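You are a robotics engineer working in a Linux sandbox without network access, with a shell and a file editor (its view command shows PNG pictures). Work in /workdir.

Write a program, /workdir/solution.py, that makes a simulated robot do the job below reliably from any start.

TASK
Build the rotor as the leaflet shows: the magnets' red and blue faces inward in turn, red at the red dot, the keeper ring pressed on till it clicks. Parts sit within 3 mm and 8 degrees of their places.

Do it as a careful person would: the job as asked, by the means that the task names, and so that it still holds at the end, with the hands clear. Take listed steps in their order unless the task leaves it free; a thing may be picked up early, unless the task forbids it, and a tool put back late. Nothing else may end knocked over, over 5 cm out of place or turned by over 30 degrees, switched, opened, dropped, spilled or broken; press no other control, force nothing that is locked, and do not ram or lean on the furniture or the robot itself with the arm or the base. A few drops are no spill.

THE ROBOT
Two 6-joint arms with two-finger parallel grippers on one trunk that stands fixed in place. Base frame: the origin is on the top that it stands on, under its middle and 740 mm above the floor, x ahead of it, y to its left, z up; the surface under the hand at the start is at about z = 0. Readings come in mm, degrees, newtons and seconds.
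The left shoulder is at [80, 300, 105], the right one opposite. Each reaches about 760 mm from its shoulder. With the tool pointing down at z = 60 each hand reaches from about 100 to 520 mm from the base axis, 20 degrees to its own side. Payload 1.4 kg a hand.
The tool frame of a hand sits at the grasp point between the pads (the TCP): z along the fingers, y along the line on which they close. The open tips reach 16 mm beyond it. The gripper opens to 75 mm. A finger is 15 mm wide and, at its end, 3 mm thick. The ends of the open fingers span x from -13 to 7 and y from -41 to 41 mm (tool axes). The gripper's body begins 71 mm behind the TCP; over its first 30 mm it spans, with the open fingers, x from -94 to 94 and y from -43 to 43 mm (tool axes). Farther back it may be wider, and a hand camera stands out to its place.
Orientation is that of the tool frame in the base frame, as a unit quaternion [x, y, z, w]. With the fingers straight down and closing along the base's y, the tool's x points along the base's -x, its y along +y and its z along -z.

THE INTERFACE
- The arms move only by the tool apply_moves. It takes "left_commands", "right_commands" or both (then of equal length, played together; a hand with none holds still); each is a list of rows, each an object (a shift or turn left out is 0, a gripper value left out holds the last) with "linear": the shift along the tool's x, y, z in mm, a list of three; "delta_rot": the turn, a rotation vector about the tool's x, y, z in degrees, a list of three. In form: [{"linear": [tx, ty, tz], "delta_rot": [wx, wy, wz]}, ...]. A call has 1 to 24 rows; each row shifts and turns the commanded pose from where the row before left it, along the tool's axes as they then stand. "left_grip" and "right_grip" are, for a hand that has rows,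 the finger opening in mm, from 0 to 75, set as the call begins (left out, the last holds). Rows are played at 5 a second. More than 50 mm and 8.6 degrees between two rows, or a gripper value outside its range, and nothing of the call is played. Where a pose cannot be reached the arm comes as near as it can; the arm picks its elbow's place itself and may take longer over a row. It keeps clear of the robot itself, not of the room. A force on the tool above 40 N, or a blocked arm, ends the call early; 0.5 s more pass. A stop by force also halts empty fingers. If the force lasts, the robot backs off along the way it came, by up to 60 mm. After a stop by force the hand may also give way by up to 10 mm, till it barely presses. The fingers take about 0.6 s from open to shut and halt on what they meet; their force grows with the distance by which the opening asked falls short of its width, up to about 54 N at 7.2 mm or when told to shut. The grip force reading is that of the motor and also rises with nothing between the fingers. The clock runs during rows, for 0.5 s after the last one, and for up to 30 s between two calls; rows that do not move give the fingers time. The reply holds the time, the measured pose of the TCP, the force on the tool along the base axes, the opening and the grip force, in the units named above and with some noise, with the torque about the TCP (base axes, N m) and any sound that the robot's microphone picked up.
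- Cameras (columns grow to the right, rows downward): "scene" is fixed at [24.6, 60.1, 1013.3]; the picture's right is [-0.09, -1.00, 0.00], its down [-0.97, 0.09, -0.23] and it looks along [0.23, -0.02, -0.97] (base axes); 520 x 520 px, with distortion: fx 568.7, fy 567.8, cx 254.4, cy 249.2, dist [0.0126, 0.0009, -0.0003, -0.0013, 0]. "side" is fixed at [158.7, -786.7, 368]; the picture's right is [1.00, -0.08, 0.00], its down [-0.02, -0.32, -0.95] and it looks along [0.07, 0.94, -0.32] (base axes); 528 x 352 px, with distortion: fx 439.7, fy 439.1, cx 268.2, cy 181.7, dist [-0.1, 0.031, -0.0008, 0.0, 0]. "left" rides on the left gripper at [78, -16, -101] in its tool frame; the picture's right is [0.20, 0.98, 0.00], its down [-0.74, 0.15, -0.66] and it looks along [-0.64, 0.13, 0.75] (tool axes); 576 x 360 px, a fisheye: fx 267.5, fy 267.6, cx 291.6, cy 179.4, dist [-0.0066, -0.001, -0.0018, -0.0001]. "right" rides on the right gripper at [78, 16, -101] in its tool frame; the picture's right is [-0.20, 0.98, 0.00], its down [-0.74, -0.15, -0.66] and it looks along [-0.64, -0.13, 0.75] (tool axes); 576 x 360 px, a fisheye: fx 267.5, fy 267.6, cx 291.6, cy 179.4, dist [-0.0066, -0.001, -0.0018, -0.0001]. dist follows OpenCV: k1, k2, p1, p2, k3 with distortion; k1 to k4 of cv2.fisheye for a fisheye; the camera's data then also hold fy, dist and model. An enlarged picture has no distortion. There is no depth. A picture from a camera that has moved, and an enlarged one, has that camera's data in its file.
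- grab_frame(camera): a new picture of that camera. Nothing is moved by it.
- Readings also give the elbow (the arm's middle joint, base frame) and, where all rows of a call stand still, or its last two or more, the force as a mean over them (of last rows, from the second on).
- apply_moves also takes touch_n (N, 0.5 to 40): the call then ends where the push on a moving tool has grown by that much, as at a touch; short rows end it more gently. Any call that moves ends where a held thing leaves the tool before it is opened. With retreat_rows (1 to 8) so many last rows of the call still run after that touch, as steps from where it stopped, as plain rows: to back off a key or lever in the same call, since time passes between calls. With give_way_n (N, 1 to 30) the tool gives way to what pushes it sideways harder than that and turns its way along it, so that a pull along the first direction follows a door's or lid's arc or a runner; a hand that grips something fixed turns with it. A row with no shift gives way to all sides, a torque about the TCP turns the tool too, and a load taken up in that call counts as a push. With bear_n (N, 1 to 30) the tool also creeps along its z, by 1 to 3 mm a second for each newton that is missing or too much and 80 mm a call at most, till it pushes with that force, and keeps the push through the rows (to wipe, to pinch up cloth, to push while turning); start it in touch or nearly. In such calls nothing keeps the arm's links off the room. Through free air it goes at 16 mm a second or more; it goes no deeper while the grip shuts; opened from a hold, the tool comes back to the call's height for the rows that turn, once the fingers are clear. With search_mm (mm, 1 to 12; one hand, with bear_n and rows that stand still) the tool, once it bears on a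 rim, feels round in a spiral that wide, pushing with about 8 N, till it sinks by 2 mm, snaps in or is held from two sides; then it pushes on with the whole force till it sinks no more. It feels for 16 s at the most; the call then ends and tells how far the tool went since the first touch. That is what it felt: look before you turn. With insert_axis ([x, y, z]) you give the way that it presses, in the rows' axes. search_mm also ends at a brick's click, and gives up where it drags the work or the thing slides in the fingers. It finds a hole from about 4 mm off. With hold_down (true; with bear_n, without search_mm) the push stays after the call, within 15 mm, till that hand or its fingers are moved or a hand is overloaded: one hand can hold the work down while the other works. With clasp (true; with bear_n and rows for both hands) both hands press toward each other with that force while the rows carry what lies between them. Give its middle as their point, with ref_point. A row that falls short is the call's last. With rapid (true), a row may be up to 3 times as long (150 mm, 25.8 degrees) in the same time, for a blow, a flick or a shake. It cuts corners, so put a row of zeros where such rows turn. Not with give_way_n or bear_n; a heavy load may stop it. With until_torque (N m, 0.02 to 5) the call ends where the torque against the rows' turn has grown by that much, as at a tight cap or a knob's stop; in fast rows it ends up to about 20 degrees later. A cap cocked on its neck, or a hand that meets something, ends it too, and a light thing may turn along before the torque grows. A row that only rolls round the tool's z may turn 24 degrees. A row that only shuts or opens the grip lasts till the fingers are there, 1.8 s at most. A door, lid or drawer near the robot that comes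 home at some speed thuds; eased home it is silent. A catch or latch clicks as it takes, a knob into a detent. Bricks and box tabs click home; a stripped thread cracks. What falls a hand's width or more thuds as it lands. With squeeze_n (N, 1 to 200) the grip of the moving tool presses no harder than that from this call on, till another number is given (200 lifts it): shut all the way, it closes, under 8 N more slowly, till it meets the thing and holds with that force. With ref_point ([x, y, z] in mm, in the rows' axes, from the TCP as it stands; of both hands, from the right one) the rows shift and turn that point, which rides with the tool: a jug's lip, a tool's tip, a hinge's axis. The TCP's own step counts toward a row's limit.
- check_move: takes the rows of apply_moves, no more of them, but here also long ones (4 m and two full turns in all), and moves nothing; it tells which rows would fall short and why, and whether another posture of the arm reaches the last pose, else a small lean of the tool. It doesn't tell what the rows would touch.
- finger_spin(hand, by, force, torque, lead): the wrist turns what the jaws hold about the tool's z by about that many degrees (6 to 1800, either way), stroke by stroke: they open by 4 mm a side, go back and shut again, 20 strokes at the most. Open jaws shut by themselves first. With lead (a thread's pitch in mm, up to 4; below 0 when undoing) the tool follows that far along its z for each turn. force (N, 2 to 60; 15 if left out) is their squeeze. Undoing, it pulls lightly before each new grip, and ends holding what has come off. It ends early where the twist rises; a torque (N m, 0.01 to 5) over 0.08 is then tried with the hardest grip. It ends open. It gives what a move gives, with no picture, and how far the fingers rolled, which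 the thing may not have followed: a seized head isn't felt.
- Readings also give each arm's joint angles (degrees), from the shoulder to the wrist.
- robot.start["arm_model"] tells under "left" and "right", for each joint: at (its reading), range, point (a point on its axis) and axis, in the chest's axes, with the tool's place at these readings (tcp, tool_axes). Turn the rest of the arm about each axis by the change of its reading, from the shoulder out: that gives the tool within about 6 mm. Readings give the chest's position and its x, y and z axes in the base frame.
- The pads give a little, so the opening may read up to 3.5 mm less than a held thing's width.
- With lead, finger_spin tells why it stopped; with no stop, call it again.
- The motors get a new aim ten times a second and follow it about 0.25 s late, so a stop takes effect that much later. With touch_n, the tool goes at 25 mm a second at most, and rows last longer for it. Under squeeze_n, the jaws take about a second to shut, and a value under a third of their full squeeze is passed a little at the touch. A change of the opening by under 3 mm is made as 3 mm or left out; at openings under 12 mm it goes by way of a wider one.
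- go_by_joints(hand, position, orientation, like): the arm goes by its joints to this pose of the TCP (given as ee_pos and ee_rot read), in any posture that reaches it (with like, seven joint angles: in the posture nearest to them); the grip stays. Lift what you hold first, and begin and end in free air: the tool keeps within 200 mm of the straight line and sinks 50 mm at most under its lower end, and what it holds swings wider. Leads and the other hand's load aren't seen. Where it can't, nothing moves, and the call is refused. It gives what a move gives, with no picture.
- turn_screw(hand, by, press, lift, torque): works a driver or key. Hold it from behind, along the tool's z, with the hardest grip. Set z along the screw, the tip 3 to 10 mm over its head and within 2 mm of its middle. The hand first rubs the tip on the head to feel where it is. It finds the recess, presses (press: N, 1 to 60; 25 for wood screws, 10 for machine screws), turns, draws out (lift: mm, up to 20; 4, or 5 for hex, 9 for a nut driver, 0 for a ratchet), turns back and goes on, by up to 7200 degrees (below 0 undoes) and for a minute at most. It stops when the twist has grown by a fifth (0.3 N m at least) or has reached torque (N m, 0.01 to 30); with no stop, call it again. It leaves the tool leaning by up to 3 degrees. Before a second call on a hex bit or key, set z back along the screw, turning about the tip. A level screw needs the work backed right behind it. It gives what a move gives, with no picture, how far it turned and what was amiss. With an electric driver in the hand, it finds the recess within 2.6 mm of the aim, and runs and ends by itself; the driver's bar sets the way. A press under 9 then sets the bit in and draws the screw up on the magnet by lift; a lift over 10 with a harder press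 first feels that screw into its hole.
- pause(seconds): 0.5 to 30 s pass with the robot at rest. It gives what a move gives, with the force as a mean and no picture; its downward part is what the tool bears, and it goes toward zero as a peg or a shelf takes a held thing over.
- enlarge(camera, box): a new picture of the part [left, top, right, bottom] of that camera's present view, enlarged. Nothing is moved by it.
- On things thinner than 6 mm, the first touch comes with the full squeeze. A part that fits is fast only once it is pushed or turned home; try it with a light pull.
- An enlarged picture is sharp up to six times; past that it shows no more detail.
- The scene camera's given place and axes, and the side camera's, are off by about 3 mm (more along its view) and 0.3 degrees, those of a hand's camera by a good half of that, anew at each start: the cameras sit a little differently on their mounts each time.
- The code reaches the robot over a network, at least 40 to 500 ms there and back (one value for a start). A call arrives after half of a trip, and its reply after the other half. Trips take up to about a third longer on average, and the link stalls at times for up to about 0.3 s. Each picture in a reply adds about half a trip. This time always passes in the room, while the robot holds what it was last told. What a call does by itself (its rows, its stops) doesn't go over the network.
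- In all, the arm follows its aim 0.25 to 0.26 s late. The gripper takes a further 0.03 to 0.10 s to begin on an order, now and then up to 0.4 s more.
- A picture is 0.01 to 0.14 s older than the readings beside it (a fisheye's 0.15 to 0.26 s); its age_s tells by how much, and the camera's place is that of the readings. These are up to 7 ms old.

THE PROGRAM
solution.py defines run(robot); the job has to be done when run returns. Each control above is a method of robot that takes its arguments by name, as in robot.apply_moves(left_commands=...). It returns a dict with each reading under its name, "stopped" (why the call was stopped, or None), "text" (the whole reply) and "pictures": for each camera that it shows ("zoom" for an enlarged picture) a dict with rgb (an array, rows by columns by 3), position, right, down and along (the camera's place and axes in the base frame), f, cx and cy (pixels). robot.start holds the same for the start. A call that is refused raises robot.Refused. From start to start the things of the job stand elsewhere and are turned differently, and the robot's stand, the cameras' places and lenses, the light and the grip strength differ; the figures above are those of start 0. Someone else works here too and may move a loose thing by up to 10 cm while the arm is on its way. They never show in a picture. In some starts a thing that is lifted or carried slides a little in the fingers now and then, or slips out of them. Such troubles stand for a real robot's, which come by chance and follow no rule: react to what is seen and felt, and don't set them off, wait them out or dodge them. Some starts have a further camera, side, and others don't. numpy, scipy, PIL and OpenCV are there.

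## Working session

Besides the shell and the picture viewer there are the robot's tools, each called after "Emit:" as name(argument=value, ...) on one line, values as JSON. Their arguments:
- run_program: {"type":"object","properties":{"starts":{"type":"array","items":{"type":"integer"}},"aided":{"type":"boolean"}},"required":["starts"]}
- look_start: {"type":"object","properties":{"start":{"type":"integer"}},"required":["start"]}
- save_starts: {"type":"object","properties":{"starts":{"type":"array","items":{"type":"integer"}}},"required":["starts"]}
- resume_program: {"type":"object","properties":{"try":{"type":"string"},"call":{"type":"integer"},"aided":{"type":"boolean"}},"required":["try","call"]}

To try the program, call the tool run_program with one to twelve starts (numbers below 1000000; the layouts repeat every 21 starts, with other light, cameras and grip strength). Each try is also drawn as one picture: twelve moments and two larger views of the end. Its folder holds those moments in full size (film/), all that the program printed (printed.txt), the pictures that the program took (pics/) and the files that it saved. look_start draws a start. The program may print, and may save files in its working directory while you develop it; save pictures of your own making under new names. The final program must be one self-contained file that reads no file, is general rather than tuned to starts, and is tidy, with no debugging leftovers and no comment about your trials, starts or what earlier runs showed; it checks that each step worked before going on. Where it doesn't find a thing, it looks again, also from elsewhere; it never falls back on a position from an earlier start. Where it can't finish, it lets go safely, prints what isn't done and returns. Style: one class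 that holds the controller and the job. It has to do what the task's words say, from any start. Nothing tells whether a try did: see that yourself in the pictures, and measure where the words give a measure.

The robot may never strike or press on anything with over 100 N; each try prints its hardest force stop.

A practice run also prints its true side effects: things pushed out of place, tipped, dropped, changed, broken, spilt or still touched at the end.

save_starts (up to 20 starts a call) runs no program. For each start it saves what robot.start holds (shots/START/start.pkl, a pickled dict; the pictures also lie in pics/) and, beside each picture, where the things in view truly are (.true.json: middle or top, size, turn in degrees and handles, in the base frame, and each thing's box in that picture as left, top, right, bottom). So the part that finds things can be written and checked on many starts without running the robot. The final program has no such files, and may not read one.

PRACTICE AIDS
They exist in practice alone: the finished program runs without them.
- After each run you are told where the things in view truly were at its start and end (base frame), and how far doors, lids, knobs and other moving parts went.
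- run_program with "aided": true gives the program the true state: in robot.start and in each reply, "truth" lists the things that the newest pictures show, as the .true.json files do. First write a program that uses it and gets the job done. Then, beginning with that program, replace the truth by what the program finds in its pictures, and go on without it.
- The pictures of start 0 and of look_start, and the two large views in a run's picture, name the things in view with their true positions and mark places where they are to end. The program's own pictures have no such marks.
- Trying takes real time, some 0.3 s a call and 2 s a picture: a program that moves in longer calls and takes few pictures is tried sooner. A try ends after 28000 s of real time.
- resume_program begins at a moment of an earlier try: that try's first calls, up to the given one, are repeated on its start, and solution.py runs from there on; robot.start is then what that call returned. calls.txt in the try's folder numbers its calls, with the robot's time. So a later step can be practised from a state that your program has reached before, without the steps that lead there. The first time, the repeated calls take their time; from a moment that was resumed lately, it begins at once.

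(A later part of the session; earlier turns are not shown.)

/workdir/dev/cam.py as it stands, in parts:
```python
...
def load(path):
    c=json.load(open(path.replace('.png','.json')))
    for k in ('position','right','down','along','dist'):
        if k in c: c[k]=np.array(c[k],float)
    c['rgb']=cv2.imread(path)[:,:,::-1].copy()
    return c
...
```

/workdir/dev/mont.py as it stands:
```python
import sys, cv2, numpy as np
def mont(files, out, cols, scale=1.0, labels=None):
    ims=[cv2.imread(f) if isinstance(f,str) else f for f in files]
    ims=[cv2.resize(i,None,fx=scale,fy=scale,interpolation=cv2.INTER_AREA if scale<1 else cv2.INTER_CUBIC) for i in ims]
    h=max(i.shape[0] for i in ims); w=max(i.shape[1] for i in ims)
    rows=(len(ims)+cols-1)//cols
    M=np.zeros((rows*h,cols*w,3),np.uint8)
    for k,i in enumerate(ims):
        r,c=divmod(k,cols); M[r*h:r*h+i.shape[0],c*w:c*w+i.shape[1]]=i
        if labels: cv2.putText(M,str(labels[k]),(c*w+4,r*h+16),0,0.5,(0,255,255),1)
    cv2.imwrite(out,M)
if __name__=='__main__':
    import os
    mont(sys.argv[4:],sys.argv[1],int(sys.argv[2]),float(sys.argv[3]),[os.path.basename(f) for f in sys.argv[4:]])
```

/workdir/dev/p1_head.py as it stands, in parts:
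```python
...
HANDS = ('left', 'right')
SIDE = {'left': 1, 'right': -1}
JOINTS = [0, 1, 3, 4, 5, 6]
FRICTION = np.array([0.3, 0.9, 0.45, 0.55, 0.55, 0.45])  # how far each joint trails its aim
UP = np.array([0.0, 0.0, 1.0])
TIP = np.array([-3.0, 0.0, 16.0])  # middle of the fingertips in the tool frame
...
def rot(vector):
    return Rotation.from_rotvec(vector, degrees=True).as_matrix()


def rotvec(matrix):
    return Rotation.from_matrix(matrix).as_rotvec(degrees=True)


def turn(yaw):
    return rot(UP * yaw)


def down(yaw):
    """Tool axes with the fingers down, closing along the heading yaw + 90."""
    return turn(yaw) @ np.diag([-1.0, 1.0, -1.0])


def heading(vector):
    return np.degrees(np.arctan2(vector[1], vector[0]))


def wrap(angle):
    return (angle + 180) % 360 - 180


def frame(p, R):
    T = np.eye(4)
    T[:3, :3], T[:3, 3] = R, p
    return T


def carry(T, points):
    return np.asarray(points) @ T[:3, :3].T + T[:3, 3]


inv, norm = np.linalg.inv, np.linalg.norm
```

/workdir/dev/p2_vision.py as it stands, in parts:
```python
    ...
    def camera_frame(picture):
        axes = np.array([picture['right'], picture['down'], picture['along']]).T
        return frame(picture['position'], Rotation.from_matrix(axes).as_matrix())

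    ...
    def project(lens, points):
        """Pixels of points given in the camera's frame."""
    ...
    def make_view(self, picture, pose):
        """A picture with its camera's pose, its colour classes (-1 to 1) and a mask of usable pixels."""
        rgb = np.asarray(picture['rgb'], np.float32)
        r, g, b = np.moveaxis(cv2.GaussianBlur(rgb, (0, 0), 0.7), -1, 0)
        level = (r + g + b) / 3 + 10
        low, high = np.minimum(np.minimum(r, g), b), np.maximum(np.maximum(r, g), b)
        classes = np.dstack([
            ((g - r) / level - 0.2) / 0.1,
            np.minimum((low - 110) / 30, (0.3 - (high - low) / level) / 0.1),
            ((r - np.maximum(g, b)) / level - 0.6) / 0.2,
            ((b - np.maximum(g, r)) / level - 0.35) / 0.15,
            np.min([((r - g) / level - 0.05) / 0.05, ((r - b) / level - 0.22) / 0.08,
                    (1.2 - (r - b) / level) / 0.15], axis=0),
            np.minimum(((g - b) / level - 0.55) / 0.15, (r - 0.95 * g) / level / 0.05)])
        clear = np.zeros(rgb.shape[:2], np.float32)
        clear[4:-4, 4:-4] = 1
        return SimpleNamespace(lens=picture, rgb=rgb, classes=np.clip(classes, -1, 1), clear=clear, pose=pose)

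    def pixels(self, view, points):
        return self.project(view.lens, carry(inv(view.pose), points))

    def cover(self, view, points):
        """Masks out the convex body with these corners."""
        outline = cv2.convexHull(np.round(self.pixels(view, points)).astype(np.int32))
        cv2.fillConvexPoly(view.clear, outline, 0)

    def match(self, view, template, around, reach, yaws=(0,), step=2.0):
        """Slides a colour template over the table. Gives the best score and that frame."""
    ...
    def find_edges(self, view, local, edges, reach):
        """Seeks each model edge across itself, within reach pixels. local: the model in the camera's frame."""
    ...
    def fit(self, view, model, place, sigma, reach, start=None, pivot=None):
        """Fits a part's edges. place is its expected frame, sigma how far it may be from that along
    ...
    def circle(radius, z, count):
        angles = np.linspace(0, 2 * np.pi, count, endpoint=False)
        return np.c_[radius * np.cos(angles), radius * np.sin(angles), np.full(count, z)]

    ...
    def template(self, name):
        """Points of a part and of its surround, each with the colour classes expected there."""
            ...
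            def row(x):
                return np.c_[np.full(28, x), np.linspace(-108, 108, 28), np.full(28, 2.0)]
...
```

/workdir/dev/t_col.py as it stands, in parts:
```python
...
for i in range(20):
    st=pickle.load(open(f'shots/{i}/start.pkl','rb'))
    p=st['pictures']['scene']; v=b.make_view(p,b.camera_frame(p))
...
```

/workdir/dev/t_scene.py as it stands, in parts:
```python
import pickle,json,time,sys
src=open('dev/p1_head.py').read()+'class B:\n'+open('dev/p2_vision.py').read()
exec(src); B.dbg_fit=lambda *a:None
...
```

```bash
cd /workdir; python3 - <<'E'
s=open('dev/p2_vision.py').read()
a=s.index("        classes = np.dstack(["); b=s.index("        clear = np.zeros(")
s=s[:a]+'''        rg, gb = (r - g) / level, (g - b) / level
        classes = np.dstack([
            (-rg - 0.2) / 0.1,
            np.minimum((low - 110) / 30, (0.3 - (high - low) / level) / 0.1),
            (np.minimum(rg, rg + gb) - 0.45) / 0.15,
            (np.minimum(-gb, -rg - gb) - 0.3) / 0.12,
            np.min([(rg - 0.02) / 0.05, (0.45 - rg) / 0.1, (gb - 0.08) / 0.06, (0.36 - gb) / 0.07], axis=0),
            np.minimum((gb - 0.36) / 0.07, (rg + 0.12) / 0.08)])
'''+s[b:]
open('dev/p2_vision.py','w').write(s)
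E
cat > dev/p3_motion.py <<'E'
class RotorBuilder:
    """The controller of both arms and the job."""

    def __init__(self, robot):
        self.robot = robot
        self.arms = {hand: self.make_arm(hand, robot.start) for hand in HANDS}
        self.note(robot.start)
        for arm in self.arms.values():
            arm.aim = arm.read
        self.jig = None
        self.racks = []
        self.ring_on = False
        self.filled = set()

    # ------------------------------------------------------------------ arms

    def make_arm(self, hand, start):
        model, chest = start['arm_model'][hand], np.array(start['chest position'])
        axes = np.array(model['axis'])[JOINTS]
        tool = frame(model['tcp'] + chest, Rotation.from_matrix(np.array(model['tool_axes']).T).as_matrix())
        read = frame(start[hand + '_ee_pos'], tool[:3, :3])
        return SimpleNamespace(
            name=hand, side=SIDE[hand], tool=tool, at=np.array(model['at'])[JOINTS],
            limits=np.array(model['range'])[JOINTS], points=np.array(model['point'])[JOINTS] + chest,
            axes=axes / norm(axes, axis=1, keepdims=True),
            mount=inv(read) @ self.camera_frame(start['pictures'][hand]), mount_shift=np.zeros(3),
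            offset=np.zeros(6),  # true joint angles less the read ones
            offsets={},  # the same as last measured at each fixed part
            bias=np.zeros(6),  # what the aim needs beyond friction, as for a load
            adrift=False)  # whether a stop has left the aim uncertain

    @staticmethod
    def forward(arm, q):
        """The tool's frame and the Jacobian at these joint angles."""
        T, axes, points = np.eye(4), [], []
        for axis, point, angle in zip(arm.axes, arm.points, q - arm.at):
            axes.append(T[:3, :3] @ axis)
            points.append(carry(T, point))
            R = rot(axis * angle)
            T = T @ frame(point - R @ point, R)
        T = T @ arm.tool
        return T, np.c_[np.radians(np.cross(axes, T[:3, 3] - points)), axes].T

    def inverse(self, arm, target, q):
        q = np.array(q, float)
        for _ in range(40):
            T, J = self.forward(arm, q)
            error = np.r_[target[:3, 3] - T[:3, 3], rotvec(target[:3, :3] @ T[:3, :3].T)]
            if abs(error).max() < 1e-3:
                break
            step = np.linalg.lstsq(J, error, rcond=None)[0]
            q[:5] += step[:5] * min(1, 15 / (abs(step[:5]).max() + 1e-9))
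            q[5] += step[5]
        q[5] = wrap(q[5])
        return q

    def margin(self, arm, target):
        """How far the joints stay from their ends with the tool at target."""
        q = self.inverse(arm, target, arm.at)
        if norm(self.forward(arm, q)[0][:3, 3] - target[:3, 3]) > 1:
            return -180.0
        q = q - arm.offset
        return min((q - arm.limits[:, 0]).min(), (arm.limits[:, 1] - q).min())

    def note(self, reply):
        self.reply = reply
        for hand, arm in self.arms.items():
            arm.read = frame(reply[hand + '_ee_pos'], Rotation.from_quat(reply[hand + '_ee_rot']).as_matrix())
            arm.q = self.inverse(arm, arm.read, np.array(reply[hand + '_joint angles'])[JOINTS])
            arm.width = reply[hand + '_gripper_width']

    def pose(self, arm):
        """Where the tool truly is, as far as known."""
        return self.forward(arm, arm.q + arm.offset)[0]

    def play(self, aims, grip=None, **options):
        """Sends the hands named in aims through those frames. False if the robot stopped them."""
        for first in range(0, len(next(iter(aims.values()))), 24):
            call = dict(options)
            for hand, frames in aims.items():
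                arm, rows = self.arms[hand], []
                for T in frames[first:first + 24]:
                    step, arm.aim = inv(arm.aim) @ T, T
                    rows.append({'linear': step[:3, 3].tolist(), 'delta_rot': rotvec(step[:3, :3]).tolist()})
                call[hand + '_commands'] = rows
                if grip is not None:
                    call[hand + '_grip'] = float(grip)
            self.note(self.robot.apply_moves(**call))
            self.dbg_call(aims, grip)  #DBG
            if self.reply['stopped'] or 'bear_n' in options:
                for hand in aims:
                    self.arms[hand].aim, self.arms[hand].adrift = self.arms[hand].read, True
            if self.reply['stopped']:
                return False
        return True

    def route(self, arm, target, step):
        """Aims that lead the tool straight to target, each ahead by the friction of the joints that move."""
        q0 = arm.q + arm.offset
        q1 = self.inverse(arm, target, q0)
        p0, p1 = self.pose(arm)[:3, 3], target[:3, 3]
        swing = abs(q1[5] - q0[5]) + abs(q1[0] - q0[0]) + norm(q1[1:4].sum() - q0[1:4].sum()) + abs(q1[4] - q0[4])
        count = int(np.ceil(max(norm(p1 - p0) / step, swing / 6.5, 1)))
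        aims, q, lead = [], q0, np.zeros(6)
        for share in np.arange(1, count + 1) / count:
            R = self.forward(arm, q0 + (q1 - q0) * share)[0][:3, :3]
            ahead = self.inverse(arm, frame(p0 + (p1 - p0) * share, R), q)
            lead = np.clip(lead + (ahead - q) / 0.15, -1, 1)
            q = ahead
            aims.append(self.forward(arm, q - arm.offset + arm.bias + lead * FRICTION)[0])
        return self.shorten(arm.aim, aims + aims[-1:])

    @staticmethod
    def shorten(before, aims):
        """Splits steps that are too long for one row."""
        result = []
        for T in aims:
            step = inv(before) @ T
            shift, swing = step[:3, 3], rotvec(step[:3, :3])
            count = int(max(norm(shift) / 48, norm(swing) / 8.3)) + 1
            result += [before @ frame(shift * k / count, rot(swing * k / count)) for k in range(1, count + 1)]
            before = T
        return result

    def move(self, arm, target, step=35.0, grip=None):
        return self.play({arm.name: self.route(arm, target, step)}, grip)

    def settle(self, arm, target, within=0.8, tries=5, step=10.0):
        """Moves in free air till the tool is that near target (twice that in height)."""
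        for attempt in range(tries + 1):
            miss = self.pose(arm)[:3, 3] - target[:3, 3]
            if attempt == tries or norm(miss * [1, 1, 0.5]) < within:
                break
            self.move(arm, target, step)
            short = self.inverse(arm, target, arm.q) - arm.q - arm.offset
            arm.bias = np.clip(arm.bias + 0.4 * np.clip(short, -1, 1), -2.5, 2.5)
        self.log('settle', attempt, miss, 'bias', arm.bias)  #DBG
        return norm(miss)

    def set_grip(self, arm, width, rows=4, **options):
        self.play({arm.name: [arm.aim] * rows}, width, **options)
        return arm.width

    def rise(self, arm, height, step=12.0, grip=None):
        """Straight up till the TCP is at that height."""
        target = self.pose(arm)
        target[2, 3] = max(height, target[2, 3])
        return self.move(arm, target, step, grip)

    def regain_aim(self, arm):
        """After a stop, in free air: gives the arm an aim that is known exactly."""
        if arm.adrift:
            try:
                self.note(self.robot.go_by_joints(
                    hand=arm.name, position=arm.read[:3, 3].tolist(), like=self.reply[arm.name + '_joint angles'],
                    orientation=Rotation.from_matrix(arm.read[:3, :3]).as_quat().tolist()))
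            except self.robot.Refused:
                return
            arm.adrift = False

    def park(self, *arms):
        """Takes the hands out to the sides, clear of the work and of the overhead view."""
        routes = {}
        for arm in arms:
            spot = np.array([250.0, arm.side * 520.0, 150.0])
            routes[arm.name] = self.route(arm, frame(spot, down(arm.side * 45)), 42.0)
        longest = max(map(len, routes.values()))
        self.play({hand: aims + aims[-1:] * (longest - len(aims)) for hand, aims in routes.items()})

    def look(self, arm, points=None):
        """The hand camera's view with the gripper masked out; enlarged round the points if given."""
        to_true = self.pose(arm) @ frame(arm.mount_shift, np.eye(3)) @ inv(arm.read)
        if points is None:
            picture = self.robot.grab_frame(camera=arm.name)['pictures'][arm.name]
        else:
            lens = self.robot.start['pictures'][arm.name]
            box = self.box_round(lens, to_true @ arm.read @ arm.mount, points)
            picture = self.robot.enlarge(camera=arm.name, box=box)['pictures']['zoom']
        view = self.make_view(picture, to_true @ self.camera_frame(picture))
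        for body in self.gripper_bodies(arm.width):
            self.cover(view, carry(self.pose(arm), body))
        self.dbg_look(arm, view)  #DBG
        return view

    def box_round(self, lens, pose, points):
        uv = self.project(lens, carry(inv(pose), points))
        height, width = lens['rgb'].shape[:2]
        middle, half = (uv.min(0) + uv.max(0)) / 2, max(np.ptp(uv, axis=0).max() / 2 + 8, 45)
        low = np.clip(middle - half, 0, [width - 40, height - 40])
        high = np.clip(middle + half, low + 40, [width, height])
        return [int(v) for v in (*low, *high)]

    def look_down(self, points=None):
        """The overhead camera's view; enlarged round the points if given."""
        if points is None:
            picture = self.robot.grab_frame(camera='scene')['pictures']['scene']
        else:
            lens = self.robot.start['pictures']['scene']
            box = self.box_round(lens, self.camera_frame(lens), points)
            picture = self.robot.enlarge(camera='scene', box=box)['pictures']['zoom']
        view = self.make_view(picture, self.camera_frame(picture))
        self.dbg_look(None, view)  #DBG
        return view

    @staticmethod
    def gripper_bodies(width):
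        """Convex bodies in the tool frame that hold the fingers and the gripper's front."""
        sections = [(6, -13, 17.5, 4), (11, -18, -3, 8), (30, -32, -62, 38)]  # front, back, z, thickness
        bodies = [[(x, side * (width / 2 + y), z) for front, back, z, thick in pair
                   for x in (front, back) for y in (-0.3, thick)]
                  for side in (1, -1) for pair in (sections[:2], sections[1:])]
        return bodies + [[(x, y, z) for x in (-30, 36) for y in (-95, -45, 0, 45, 95) for z in (-58, -90)]]

    def register(self, arm, place, seen):
        """Corrects the arm's joint offsets, given that the part at place was seen at seen."""
        true = place @ inv(seen) @ self.pose(arm)
        self.log('register', true[:3, 3] - self.pose(arm)[:3, 3], rotvec(true[:3, :3] @ self.pose(arm)[:3, :3].T))  #DBG
        arm.offset = self.inverse(arm, true, arm.q) - arm.q

E
cat > dev/p5_dbg.py <<'E'
    # DEBUG
    npic = 0
    looks = []

    def log(self, *a):
        np.set_printoptions(suppress=True, precision=1, linewidth=200)
        with open('log.txt', 'a') as f:
            print('[%5.0f p%d]' % (self.reply['time_s'], self.npic), *[('%.2f' % x if isinstance(x, (float, np.floating)) else x) for x in a], file=f)

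    def dbg_call(self, aims, grip):
        self.ncall = getattr(self, 'ncall', 0) + 1
        extra = [l for l in self.reply['text'].split('\n') if not any(l.startswith(k) for k in ('left', 'right', 'chest', 'time_s'))]
        for h in aims:
            a = self.arms[h]; T = self.pose(a)
            self.log('  mv', h[0], len(aims[h]), 'tip', carry(T, TIP), 'tilt', rotvec(T[:3, :3] @ down(heading(-T[:, 0])).T)[:2], 'yaw %.1f' % heading(-T[:, 0]), 'w', a.width, 'F', self.reply[h + '_wrist_force'], self.reply['stopped'] or '', *extra)

    def dbg_look(self, arm, view):
        self.npic += 1
        self.looks.append(dict(n=self.npic, hand=arm and arm.name, lens={k: v for k, v in view.lens.items() if k != 'rgb'}, pose=view.pose, tool=arm and self.pose(arm), width=arm and arm.width,
                               shift=arm and arm.mount_shift, jig=self.jig, racks=pickle.dumps(self.racks), filled=set(self.filled), ring_on=self.ring_on, fits=[], time=self.reply['time_s']))
        pickle.dump(self.looks, open('looks.pkl', 'wb'))

    def dbg_fit(self, view, local, edges, seen, hit, miss, x, quality):
        im = view.rgb.astype(np.uint8)[:, :, ::-1]; s = 2 if view.lens.get('model') else 1.5
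        im = cv2.resize(im, None, fx=s, fy=s, interpolation=cv2.INTER_CUBIC)
        m = cv2.resize(view.clear, im.shape[1::-1], interpolation=cv2.INTER_NEAREST).astype(np.uint8)
        cv2.drawContours(im, cv2.findContours(m, cv2.RETR_LIST, cv2.CHAIN_APPROX_NONE)[0], -1, (128, 128, 128), 1)
        st = seen.astype(int); st[np.flatnonzero(hit)[abs(miss) < 1.2]] = 2
        for u, k in zip(self.project(view.lens, carry(local, edges[:, :3])), st):
            if abs(u).max() < 3000:
                cv2.circle(im, tuple(int(v) for v in np.round((u + .5) * s - .5)), 1, [(255, 160, 0), (255, 0, 255), (0, 255, 255)][k], -1)
        n = len(self.looks[-1]['fits']) if self.looks else 0
        if self.looks: self.looks[-1]['fits'].append((local, x, quality))
        cv2.imwrite('fit_%03d_%d.jpg' % (self.npic, n), im, [cv2.IMWRITE_JPEG_QUALITY, 88])
        self.log('fit', x, 'q', quality, 'n', int(seen.sum()))

E
cat > dev/p4_job.py <<'E'
    def survey(self):
        self.park(*self.arms.values())
        view = self.look_down()
        score, jig = self.match(view, self.template('jig'), (350, 0), 300, range(0, 360, 10), 3.0)
        view2 = self.look_down(carry(jig, self.circle(100, 0, 8)))
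        self.jig, q = self.fit(view2, self.jig_edges, jig, [5, 5, .05, .01, .01, 5], 6)
        for side in (1, -1):
            s, place = self.match(view, self.template('rack'), self.jig[:2, 3] + [-50, side * 230], 160, range(-12, 13, 3))
            self.racks.append(SimpleNamespace(place=place, magnets={}))
            self.log('rack', s, place[:3, 3])
        s, self.ring = self.match(view, self.template('ring'), (350, 0), 520); self.log('ring', s, self.ring[:3, 3])
        s, self.keeper = self.match(view, self.template('keeper'), (350, 0), 520); self.log('keeper', s, self.keeper[:3, 3])

    def at_tip(self, p, yaw):
        R = down(yaw)
        return frame(np.asarray(p) - R @ TIP, R)

    def see_jig(self, arm, first=False, view=None):
        view = view or self.look(arm)
        start = None
        if first:
            s, start = self.match(view, self.template('jig'), self.jig[:2, 3], 45, heading(self.jig[:, 0]) + np.arange(-8, 9, 4))
        seen, q = self.fit(view, self.jig_edges, self.jig, [20, 20, 20, 6, 6, 6] if first else [4, 4, 4, 1, 1, 1], 8 if first else 4, start, self.pose(arm)[:3, 3])
        self.register(arm, self.jig, seen)
        arm.offsets['jig'] = arm.offset

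    def run(self):
        self.survey()
        for arm in (self.arms['right'], self.arms['left']):
            self.look(arm, carry(self.pose(arm), [[0, -42, 16], [0, 42, 16]]))
            self.look(arm, carry(self.pose(arm), [[0, -39, 10]]))
            self.look(arm, carry(self.pose(arm), [[0, 39, 10]]))
            self.move(arm, self.at_tip(self.jig[:3, 3] + [0, 0, 105], -arm.side * 45), 42)
            self.see_jig(arm, True)
            if arm.side < 0:
                self.move(arm, self.at_tip([300, -330, 100], 0), 42)
                lens = self.robot.start['pictures'].get('side')
                if lens: self.robot.enlarge(camera='side', box=self.box_round(lens, self.camera_frame(lens), carry(self.pose(arm), [[0, 0, 25], [0, 0, -90]]))); self.npic += 1
                self.park(arm)
        arm = self.arms['left']
        yaw = -90
        c = self.ring[:3, 3]; out = turn(yaw)[:, 1] * -1
        self.move(arm, self.at_tip(c + out * 54 + UP * 75, yaw), 42, grip=40)
        for z in (75, 48):
            self.settle(arm, self.at_tip(c + out * 54 + UP * z, yaw), 2)
            view = self.look(arm)
            s, start = self.match(view, self.template('ring'), c, 40); self.log(s, start[:3, 3])
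            seen, q = self.fit(view, self.ring_edges, self.ring, [10, 10, 4, .7, .7, .01], 4, start)
            self.register(arm, self.ring, seen)
        self.settle(arm, self.at_tip(c + out * 54 + UP * 42, yaw))
        self.move(arm, self.at_tip(c + out * 54 + UP * 17, yaw), 6)
        self.set_grip(arm, 0, 6)
        held = inv(self.pose(arm)) @ self.ring
        self.look(arm)
        self.move(arm, self.at_tip(c + out * 54 + UP * 70, yaw), 6)
        view = self.look(arm)
        seen, q = self.fit(view, self.ring_edges, self.pose(arm) @ held, [2, 2, 2, 6, 6, .01], 8, None, carry(self.pose(arm), TIP))
        arm.offset = arm.offsets['jig']
        self.move(arm, self.at_tip(self.jig[:3, 3] + out * 54 + UP * 70, yaw), 25)
        self.look(arm)
        if 'side' in self.robot.start['pictures']:
            lens = self.robot.start['pictures']['side']
            self.robot.enlarge(camera='side', box=self.box_round(lens, self.camera_frame(lens), carry(self.jig, [[-100, 0, 0], [100, 0, 100]]))); self.npic += 1
        self.log(self.robot.pause(seconds=1).get('truth'))

E
cat > dev/build.py <<'E'
import sys,re
final='final' in sys.argv
job=[a for a in sys.argv[1:] if a.endswith('.py')] or ['dev/p4_job.py']
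parts=['dev/p1_head.py','dev/p3_motion.py','dev/p2_vision.py']+job+([] if final else ['dev/p5_dbg.py'])
s=''.join(open(p).read() for p in parts)+'\ndef run(robot):\n    RotorBuilder(robot).run()\n'
if final: s=''.join(l for l in s.splitlines(True) if '#DBG' not in l)
open('solution.py','w').write(s); compile(s,'solution.py','exec')
E
python3 dev/build.py; python3 dev/t_scene.py | awk -F'|' '{print $2,$3,$5}' | head -20
```

```text
 rack 0.61 [5.  0.8] 0   rack 0.96 [5.  0.8] 0   keeper 1.00 [5. 0.] 0.9s True
 rack 0.65 [7.9 3.3] 0   rack 0.86 [5.9 3.3] 0   keeper 1.00 [6. 4.] 0.8s True
 rack 0.88 [6.5 2.5] 0   rack 0.90 [4.5 0.5] 0   keeper 1.00 [5. 1.] 0.8s True
 rack 0.91 [ 1.1 -0.7] 0   rack 0.86 [ 3.1 -0.7] 0   keeper 1.00 [ 2. -1.] 0.9s True
 rack 0.92 [1.8 0.3] 0   rack 0.68 [-0.2  2.3] 0   keeper 1.00 [1. 1.] 1.0s True
 rack 0.60 [-2.1  6.4] 0   rack 0.91 [-0.1 10.4] 0   keeper 1.00 [-1.  9.] 0.8s True
 rack 0.96 [-2.7  4.2] 0   rack 0.97 [-4.7  6.2] 0   keeper 1.00 [-5.  6.] 0.9s True
 rack 0.84 [ 9.4 -0.7] 0   rack 0.81 [ 9.4 -4.7] 0   keeper 0.99 [11. -3.] 0.8s True
 rack 0.89 [-2.1  7.3] 0   rack 0.91 [-0.1  5.3] 0   keeper 1.00 [0. 7.] 0.8s True
 rack 0.62 [ 7.3 -2.6] 0   rack 0.87 [ 5.3 -2.6] 0   keeper 1.00 [ 5. -5.] 0.8s True
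 rack 0.67 [ 8.6 -1.5] 0   rack 0.91 [6.6 0.5] 0   keeper 1.00 [ 6. -2.] 0.8s True
 rack 0.85 [2.  4.1] 0   rack 0.84 [-0.   2.1] 0   keeper 1.00 [1. 2.] 0.9s True
 rack 0.69 [0.3 4.9] 0   rack 0.91 [2.3 4.9] 0   keeper 1.00 [4. 5.] 0.9s True
 rack 0.61 [4.6 1.8] 0   rack 0.91 [2.6 3.8] 0   keeper 1.00 [0. 4.] 0.9s True
 rack 0.89 [-2.7  1.2] 0   rack 0.78 [-0.7 -0.8] 0   keeper 0.94 [-3.  0.] 0.8s True
 rack 0.75 [ 7.7 -2.7] 0   rack 0.94 [ 7.7 -2.7] 0   keeper 1.00 [ 9. -4.] 0.9s True
 rack 0.86 [ 4.4 12.2] 0   rack 0.90 [ 4.4 10.2] 0   keeper 1.00 [ 4. 10.] 0.9s True
 rack 0.82 [-7.5  7.1] 0   rack 0.85 [-5.5  5.1] 0   keeper 0.98 [-4.  6.] 1.1s True
 rack 0.93 [11.3 -1.2] 0   rack 0.94 [13.3 -1.2] 0   keeper 1.00 [13.  0.] 1.0s True
 rack 0.91 [3.7 7.5] 0   rack 0.93 [3.7 5.5] 0   keeper 1.00 [7. 4.] 0.8s True
```

Emit:
run_program(starts=[0], aided=true)

```text
start 0: the program ran to its end; ended at 54 s after 31 calls; force stops 0; side effects: mr ring is still touched; picture: runs/009_start0/film.png
truly, at the start (base frame, mm): steel rotor ring middle [379.0, 299.0, 15.0], turned 144.0 degrees; rotor magnet middle [235.0, 335.0, 20.0], turned -90.0 degrees; rotor magnet middle [235.0, 295.0, 20.0], turned -90.0 degrees; rotor magnet middle [235.0, 255.0, 20.0], turned 90.0 degrees; rotor magnet middle [235.0, 215.0, 20.0], turned -90.0 degrees; rotor magnet middle [235.0, 175.0, 20.0], turned 90.0 degrees; rotor magnet middle [235.0, -115.0, 20.0], turned 90.0 degrees; rotor magnet middle [235.0, -155.0, 20.0], turned 90.0 degrees; rotor magnet middle [235.0, -195.0, 20.0], turned -90.0 degrees; rotor magnet middle [235.0, -235.0, 20.0], turned 90.0 degrees; rotor magnet middle [235.0, -275.0, 20.0], turned -90.0 degrees; keeper ring middle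 [363.0, -204.0, 6.0], turned 174.0 degrees; leaflet middle [576.0, -59.0, 133.0], turned -98.0 degrees
truly, at the end (base frame, mm): steel rotor ring middle [312.0, 30.0, 55.0], turned 142.0 degrees; rotor magnet middle [235.0, 335.0, 20.0], turned -90.0 degrees; rotor magnet middle [235.0, 215.0, 20.0], turned -90.0 degrees; rotor magnet middle [235.0, 175.0, 20.0], turned 90.0 degrees; rotor magnet middle [235.0, -115.0, 20.0], turned 90.0 degrees; rotor magnet middle [235.0, -155.0, 20.0], turned 90.0 degrees; rotor magnet middle [235.0, -195.0, 20.0], turned -90.0 degrees; rotor magnet middle [235.0, -235.0, 20.0], turned 90.0 degrees; rotor magnet middle [235.0, -275.0, 20.0], turned -90.0 degrees; keeper ring middle [363.0, -204.0, 6.0], turned 174.0 degrees; leaflet middle [576.0, -59.0, 133.0], turned -98.0 degrees; planet carrier middle [-5.0, -930.0, 19.0], turned -90.0 degrees
```

```bash
cd /workdir; d=$(ls -d runs/* | tail -1); cut -c1-200 $d/log.txt | head -70; ls $d $d/pics | grep -v json | tr '\n' ' '; python3 dev/mont.py dev/m.png 3 0.52 $d/fit_01[2-9]*.jpg $d/pics/$(ls $d/pics | grep png | tail -2 | head -1) $d/pics/$(ls $d/pics | grep png | tail -1)
```

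```text
[    3 p0]   mv l 10 tip [249.9 523.9 132.6] tilt [-0.   0.4] yaw 45.0 w 75.00 F [-1.4, -1.9, -2.0] 
[    3 p0]   mv r 10 tip [ 249.7 -522.8  131.2] tilt [0.2 0.7] yaw -44.9 w 75.00 F [-2.6, 1.3, -0.1] 
[    3 p2] fit [-0.7 -1.7  0.  -0.   0.   0. ] q 0.79 n 401
[    3 p2] rack 0.95 [241.3 257.3   0. ]
[    3 p2] rack 0.95 [ 241.3 -194.7    0. ]
[    3 p2] ring 0.91 [386. 302.   0.]
[    3 p2] keeper 1.00 [ 368. -204.    0.]
[   12 p5]   mv r 18 tip [316.3  -8.6 104.6] tilt [0.7 0.8] yaw 38.3 w 75.00 F [-1.8, -1.8, -0.6] 
[   12 p6] fit [ -1.2 -11.7   5.1   0.1   3.4  -0.7] q 0.96 n 311
[   12 p6] register [ 1.4 11.7 -5. ] [-0.1 -3.4  0.7]
[   16 p6]   mv r 14 tip [ 248.4 -369.5  101.1] tilt [-0.1  0.7] yaw -6.8 w 75.00 F [-0.3, 1.6, -0.1] 
[   20 p7]   mv r 9 tip [ 179.2 -552.5  132.8] tilt [0.8 0.8] yaw -51.7 w 75.00 F [-0.7, 2.9, -0.8] 
[   26 p10]   mv l 17 tip [321.4  29.6 103.4] tilt [-0.3  1. ] yaw -45.0 w 75.00 F [-3.2, 3.8, -1.9] 
[   26 p11] fit [-3.2 -3.5  1.8  0.1 -0.4 -3.5] q 0.96 n 337
[   26 p11] register [ 3.   3.7 -1.8] [-0.1  0.4  3.5]
[   32 p11]   mv l 20 tip [332.6 303.1  75.7] tilt [ 0.4 -0.1] yaw -90.0 w 39.90 F [2.7, -0.7, 0.8] 
[   32 p11] settle 0 [0.6 1.  0.7] bias [0. 0. 0. 0. 0. 0.]
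[   32 p12] 0.82 [378. 304.   0.]
[   32 p12] fit [-6.8  0.6 -2.5  0.3  0.3 -0. ] q 0.80 n 240
[   32 p12] register [ 6.4 -0.1  2.3] [-0.3 -0.3  0. ]
[   34 p12]   mv l 5 tip [331.1 300.5  46.1] tilt [0.  0.7] yaw -90.3 w 39.90 F [-0.9, -0.8, 0.7] 
[   34 p12] settle 1 [-0.7 -1.5 -1.9] bias [-0.1 -0.2  0.1 -0.1  0.   0. ]
[   34 p13] 0.86 [384. 300.   0.]
[   34 p13] fit [-0.5 -2.1 -0.4  0.1  0.1 -0. ] q 0.77 n 219
[   34 p13] register [0.4 2.2 0.4] [-0.1 -0.1  0. ]
[   36 p13]   mv l 2 tip [331.7 302.8  42.2] tilt [0.1 0.1] yaw -90.0 w 39.90 F [0.8, 0.5, 0.1] 
[   38 p13]   mv l 2 tip [332.3 302.2  41.7] tilt [-0.1 -0.1] yaw -90.0 w 39.90 F [2.9, 0.0, 0.8] 
[   38 p13] settle 2 [ 0.3  0.3 -0.3] bias [-0.  -0.2  0.1 -0.1  0.   0.1]
[   40 p13]   mv l 6 tip [331.5 302.6  16.7] tilt [0.1 0.3] yaw -90.0 w 39.90 F [0.4, -0.2, 1.2] 
[   42 p13]   mv l 6 tip [332.3 303.2  15.4] tilt [ 0.3 -0.3] yaw -89.7 w 6.30 F [0.9, -0.1, -1.0] 
[   46 p14]   mv l 11 tip [320.  300.3  61.4] tilt [-0.9  3.1] yaw -90.1 w 6.30 F [0.8, -0.3, -6.8] 
[   46 p15] fit [ 0.3 -1.5 -0.4  0.3 -0.1 -0. ] q 0.71 n 154
[   51 p15]   mv l 17 tip [262.5  33.3  58.4] tilt [0.6 2.6] yaw -90.3 w 6.30 F [-1.8, 3.5, -6.8] 
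[   51 p17] [{'name': 'steel rotor ring', 'centre': [312.0, 30.0, 55.0], 'size': [126.0, 126.0, 30.0], 'yaw': 142.0, 'tilt': 3, 'foot_top_z': [36.0, 74.0]}, {'name': 'rotor magnet', 'centre': [235.0, 
runs/009_start0: calls.txt film film.png fit_002_0.jpg fit_006_0.jpg fit_011_0.jpg fit_012_0.jpg fit_013_0.jpg fit_015_0.jpg log.txt looks.pkl pics printed.txt solution.py  runs/009_start0/pics: 000_left.png 000_right.png 000_scene.png 000_side.png 002_scene.png 003_zoom.png 004_zoom.png 005_zoom.png 006_zoom.png 009_right.png 011_zoom.png 014_zoom.png 015_zoom.png 016_zoom.png 019_left.png 022_left.png 024_left.png 030_left.png 033_left.png 036_left.png 037_zoom.png 
```

View /workdir/dev/m.png

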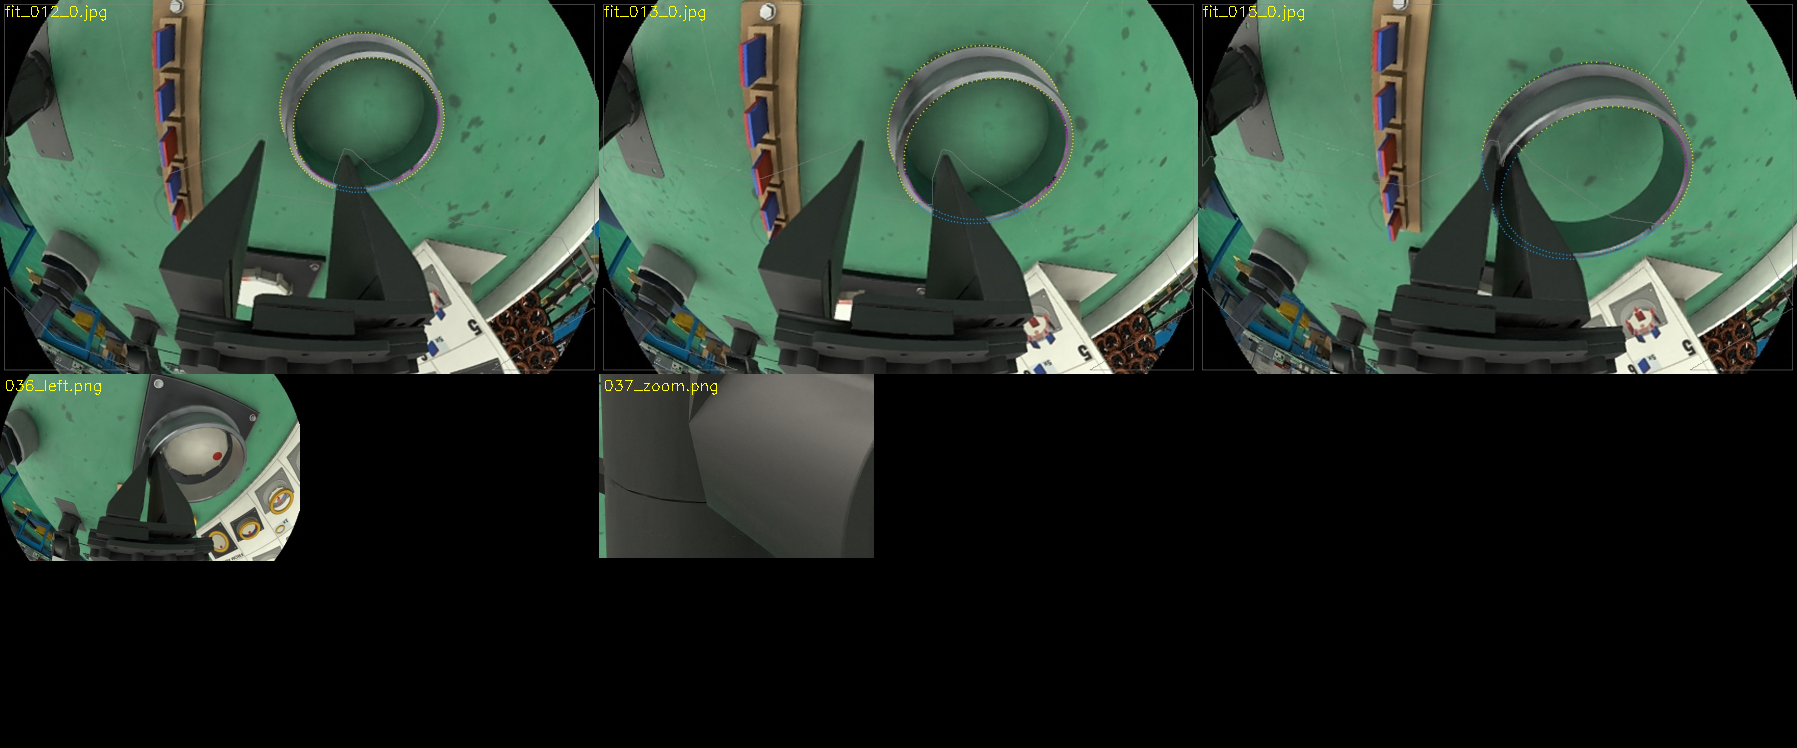

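```bash
cd /workdir; d=$(ls -d runs/* | tail -1); python3 dev/mont.py dev/m.png 4 0.8 $d/pics/00[456]_zoom.png $d/pics/011_zoom.png $d/pics/01[456]_zoom.png; cat $d/calls.txt | sed -n 6,12p
```

```text
6 7.3 s enlarge
7 11.8 s apply_moves
8 12.3 s grab_frame
9 16.4 s apply_moves
10 16.8 s enlarge
11 19.7 s apply_moves
12 20.1 s enlarge
```

View /workdir/dev/m.png

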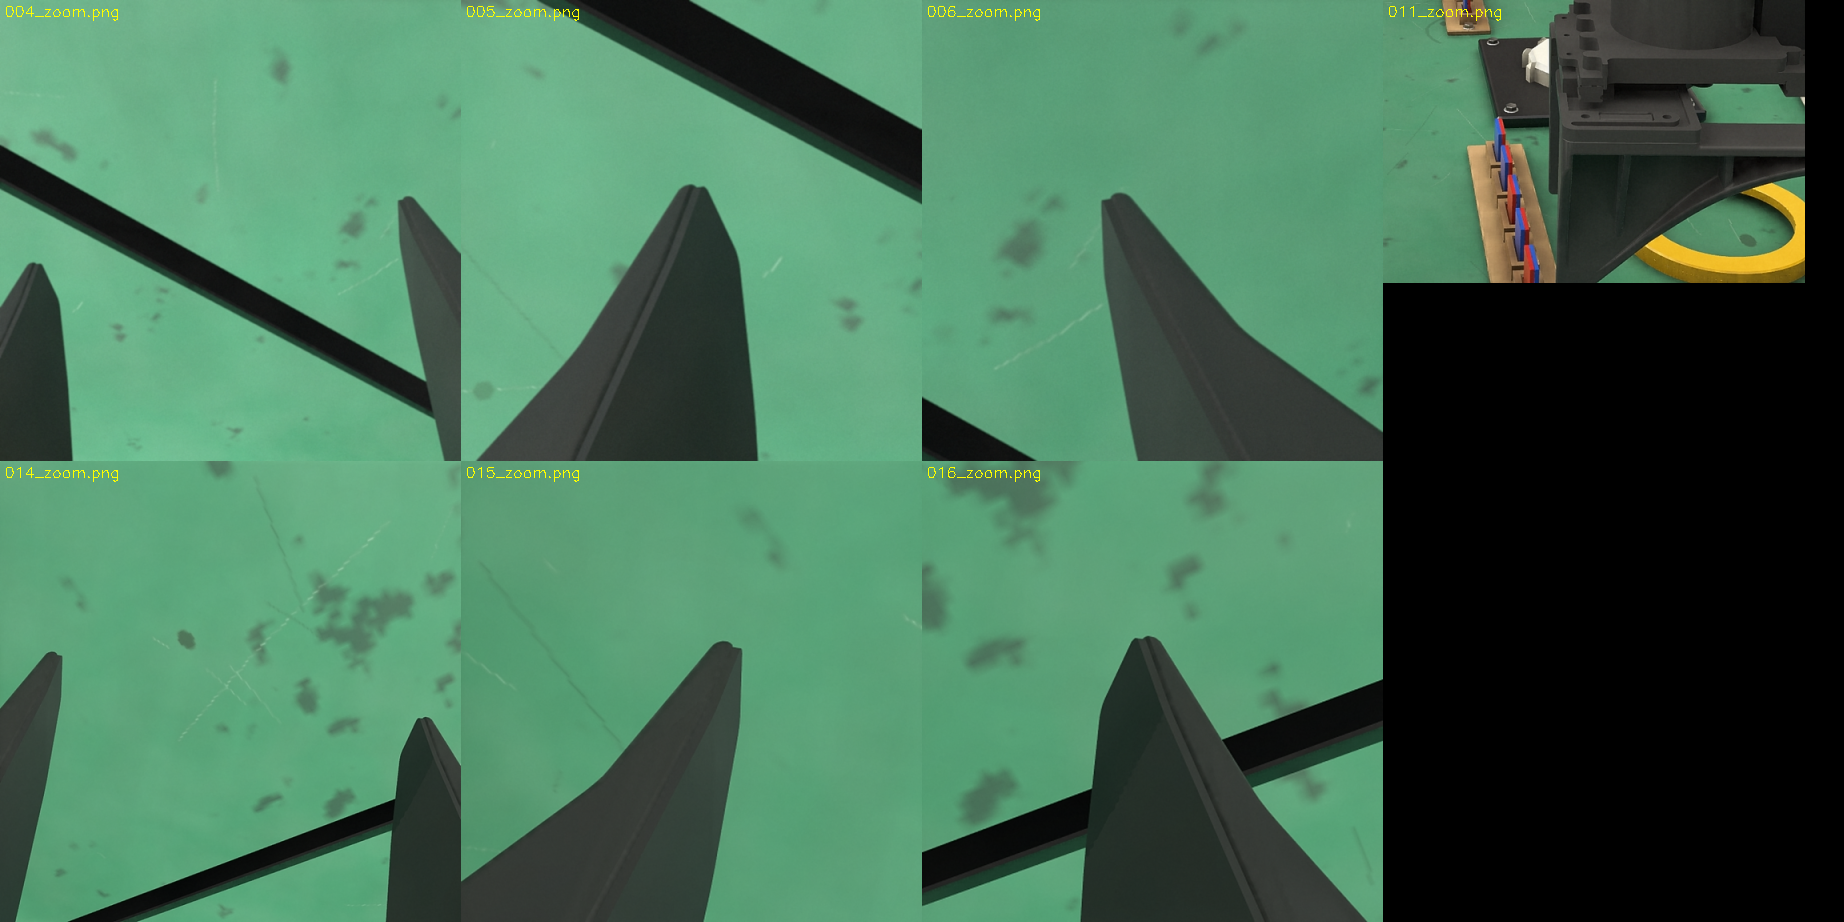

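```bash
cd /workdir; cat > dev/off.py <<'E'
import pickle,json,time,sys,glob,os,types
sys.path.insert(0,'/workdir/dev')
from mont import mont
src=''.join(open('/workdir/dev/'+p).read() for p in ('p1_head.py','p3_motion.py','p2_vision.py','p4_job.py','p5_dbg.py'))
exec(src)
np.set_printoptions(suppress=True,precision=2,linewidth=190)
def blank():
    b=RotorBuilder.__new__(RotorBuilder); b.filled=set(); b.ring_on=False; b.reply={'time_s':0}; b.log=lambda *a:None; b.looks=[dict(fits=[])]; return b
def looks(run):
    L=pickle.load(open(run+'/looks.pkl','rb')); P=[p for p in sorted(glob.glob(run+'/pics/*.png')) if not os.path.basename(p).startswith('000')]
    for l in L: l['png']=P[l['n']-1]
    return {l['n']:l for l in L}
def viewof(b,l):
    lens=dict(l['lens']); lens['rgb']=cv2.imread(l['png'])[:,:,::-1]; v=b.make_view(lens,l['pose'])
    b.jig=l['jig']; b.racks=pickle.loads(l['racks']); b.filled=l['filled']; b.ring_on=l['ring_on']; b.npic=l['n']; b.looks=[dict(fits=[])]
    if l['hand']:
        for body in b.gripper_bodies(l['width']): b.cover(v,carry(l['tool'],body))
    return v
E
python3 - <<'E'
exec(open('dev/off.py').read())
L=looks('runs/009_start0')
def hit(l,uv,ax,val):
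    c=l['lens']; T=inv(l['tool'])@l['pose']; d=T[:3,:3]@[(uv[0]-c['cx'])/c['f'],(uv[1]-c['cy'])/c['f'],1]; return T[:3,3]+d*(val-T[ax,3])/d[ax]
m=lambda x,y,ox,oy:((x-ox)/.8,(y-oy)/.8)
print('left +y',[hit(L[10],m(*p,922,461),1,37.5) for p in ((1137,638),(1100,712),(1092,790),(1081,920),(1165,712),(1258,920))])
print('left -y',[hit(L[9],m(*p,461,461),1,-37.5) for p in ((741,649),(740,712),(704,920),(712,740),(655,920))])
print('right -y',[hit(L[4],m(*p,461,0),1,-37.5) for p in ((706,187),(739,258),(758,458),(675,258),(585,458))])
print('right +y',[hit(L[5],m(*p,922,0),1,37.5) for p in ((1102,200),(1105,270),(1138,458))])
print('outer', [hit(L[10],m(*p,922,461),0,6) for p in ((1148,636),(1160,642),(1222,742),(1265,810),(1365,920))],[hit(L[9],m(*p,461,461),0,6) for p in ((724,641),(712,648),(605,776),(461,880))])
print('outer', [hit(L[4],m(*p,461,0),0,6) for p in ((691,185),(679,191),(582,343),(477,458))],[hit(L[5],m(*p,922,0),0,6) for p in ((1120,192),(1132,200),(1242,329),(1382,432))])
E
```

```text
left +y [array([ 4.93, 37.5 , 14.34]), array([-6.56, 37.5 , 14.87]), array([-12.84,  37.5 ,   7.75]), array([-22.51,  37.5 ,  -4.31]), array([ 5.27, 37.5 ,  0.6 ]), array([  7.82,  37.5 , -30.41])]
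left -y [array([  3.34, -37.5 ,  16.57]), array([ -5.7 , -37.5 ,  17.29]), array([-22.66, -37.5 ,  -0.65]), array([  1.01, -37.5 ,   2.07]), array([ -2.86, -37.5 , -21.16])]
right -y [array([  5.72, -37.5 ,  11.56]), array([ -4.66, -37.5 ,  11.38]), array([-20.04, -37.5 ,  -6.65]), array([  6.62, -37.5 ,  -2.31]), array([  8.84, -37.5 , -31.96])]
right +y [array([ 0.61, 37.5 , 19.92]), array([-9.21, 37.5 , 19.79]), array([-24.85,  37.5 ,   2.63])]
outer [array([ 6.  , 38.19, 13.46]), array([ 6.  , 39.44, 12.66]), array([ 6.  , 42.33, -3.94]), array([  6.  ,  44.12, -13.64]), array([  6.  ,  49.76, -26.66])] [array([  6.  , -38.75,  13.38]), array([  6.  , -39.64,  11.6 ]), array([  6.  , -43.95, -12.61]), array([  6.  , -50.71, -28.5 ])]
outer [array([  6.  , -39.31,  12.08]), array([  6.  , -40.56,  11.27]), array([  6.  , -44.93, -13.03]), array([  6.  , -50.88, -27.04])] [array([ 6.  , 38.14, 12.33]), array([ 6.  , 38.99, 10.34]), array([  6.  ,  43.63, -14.24]), array([  6.  ,  50.19, -30.  ])]
```

```bash
cd /workdir; cat > dev/t_fing.py <<'E'
exec(open('dev/off.py').read())
from scipy.optimize import least_squares
b=blank()
V=[]
for i in range(20):
    st=pickle.load(open(f'shots/{i}/start.pkl','rb'))
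    for h in HANDS:
        arm=b.make_arm(h,st); V.append([b.make_view(st['pictures'][h],arm.mount),np.zeros(3),(i,h)])
print('mounts',np.array([v[0].pose[:3,3] for v in V])[:8])
def edges(g):
    xa,za,xb,zb,xc,xd,td,zd,xe,te,ze,tf,xf=g; E=[]
    for s in (1,-1):
        P=lambda x,t,z:np.array([x,s*(37.5+t),z])
        A,B_,C,D,E_,F=P(xa,0,za),P(xb,0,zb),P(xc,0,-4),P(xd,td,zd),P(xe,te,ze),P(xf,tf,-28)
        for p,q,out,n in ((A,B_,[0,-s,1],8),(B_,C,[0,-s,0],12),(D,E_,[0,s,0],14),(E_,F,[0,s,0],8),(P(xa,.3,za),P(xa,2.2,za),[1,0,1],5)):
            t=np.linspace(.12,.88,n)[:,None]; E.append(np.c_[p+(q-p)*t,np.tile(np.r_[(q-p)/norm(q-p),out,-TO_DARK],(n,1))])
    return np.vstack(E)
g0=g=np.array([4,16,-6.5,16,-22,4,2.7,15,5,6.7,-13,13,6.])
for it,reach in enumerate((6,5,4,3,2,2)):
    M=[]
    for v,t,_ in V:
        f,a,seen,hit=b.find_edges(v,inv(v.pose)@frame(-t,np.eye(3)),edges(g),reach); M.append((f[hit],a[hit],hit))
    def res(x):
        E=edges(x[:13])[:,:3]; T=x[13:].reshape(-1,3)
        return np.concatenate([((b.pixels(v[0],E[h]-t)-f)*a).sum(1)/.4 for v,t,(f,a,h) in zip(V,T,M)]+[T.ravel()/3,T.mean(0)*20,(x[:13]-g0)/5])
    r=least_squares(res,np.r_[g,np.ravel([v[1] for v in V])],loss='cauchy',f_scale=reach/2,max_nfev=8)
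    g=r.x[:13]
    for v,t in zip(V,r.x[13:].reshape(-1,3)): v[1]=t
    print(g,np.median(abs(r.fun))*.4)
T=np.array([v[1] for v in V]); print('tool',T.mean(0),T.std(0)); print('cam',np.array([v[0].pose[:3,:3].T@v[1] for v in V]).std(0)); print(T[:4])
E
time python3 dev/t_fing.py
```

```text
mounts [[  77.81  -15.9   -99.98]
 [  77.38   16.3  -101.85]
 [  77.45  -15.85  -99.67]
 [  77.19   16.31 -101.37]
 [  77.6   -15.89  -99.88]
 [  77.42   16.37 -101.36]
 [  77.43  -16.04 -100.01]
 [  77.24   16.33 -102.02]]
[  5.16  16.21  -6.01  15.7  -22.77   5.52   2.93  15.09   5.8    7.49 -11.73  13.97   6.19] 0.14094482017281265
[  5.45  16.1   -5.56  15.95 -22.65   5.83   2.69  15.52   5.9    7.37 -11.26  13.98   6.23] 0.10732286074420522
[  5.47  16.06  -5.53  16.   -22.69   5.82   2.79  14.92   5.87   7.37 -11.24  14.     6.18] 0.10105197664915973
[  5.48  16.05  -5.51  16.02 -22.7    5.82   2.77  14.98   5.86   7.38 -11.23  14.     6.19] 0.09974239832790813
[  5.48  16.05  -5.5   16.02 -22.7    5.82   2.78  14.95   5.85   7.38 -11.21  13.99   6.2 ] 0.0983510875744666
[  5.48  16.05  -5.5   16.02 -22.71   5.82   2.77  15.01   5.85   7.38 -11.21  13.99   6.19] 0.09836630848904214
tool [-0.    0.18 -0.  ] [1.3  1.18 1.42]
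cam [1.14 1.02 1.66]
[[ 0.73 -0.12  0.05]
 [ 0.44  1.48  2.52]
 [ 1.92 -1.05 -2.85]
 [-2.64  2.75  0.73]]
real	0m15.497s
user	0m20.257s
sys	0m0.580s
```

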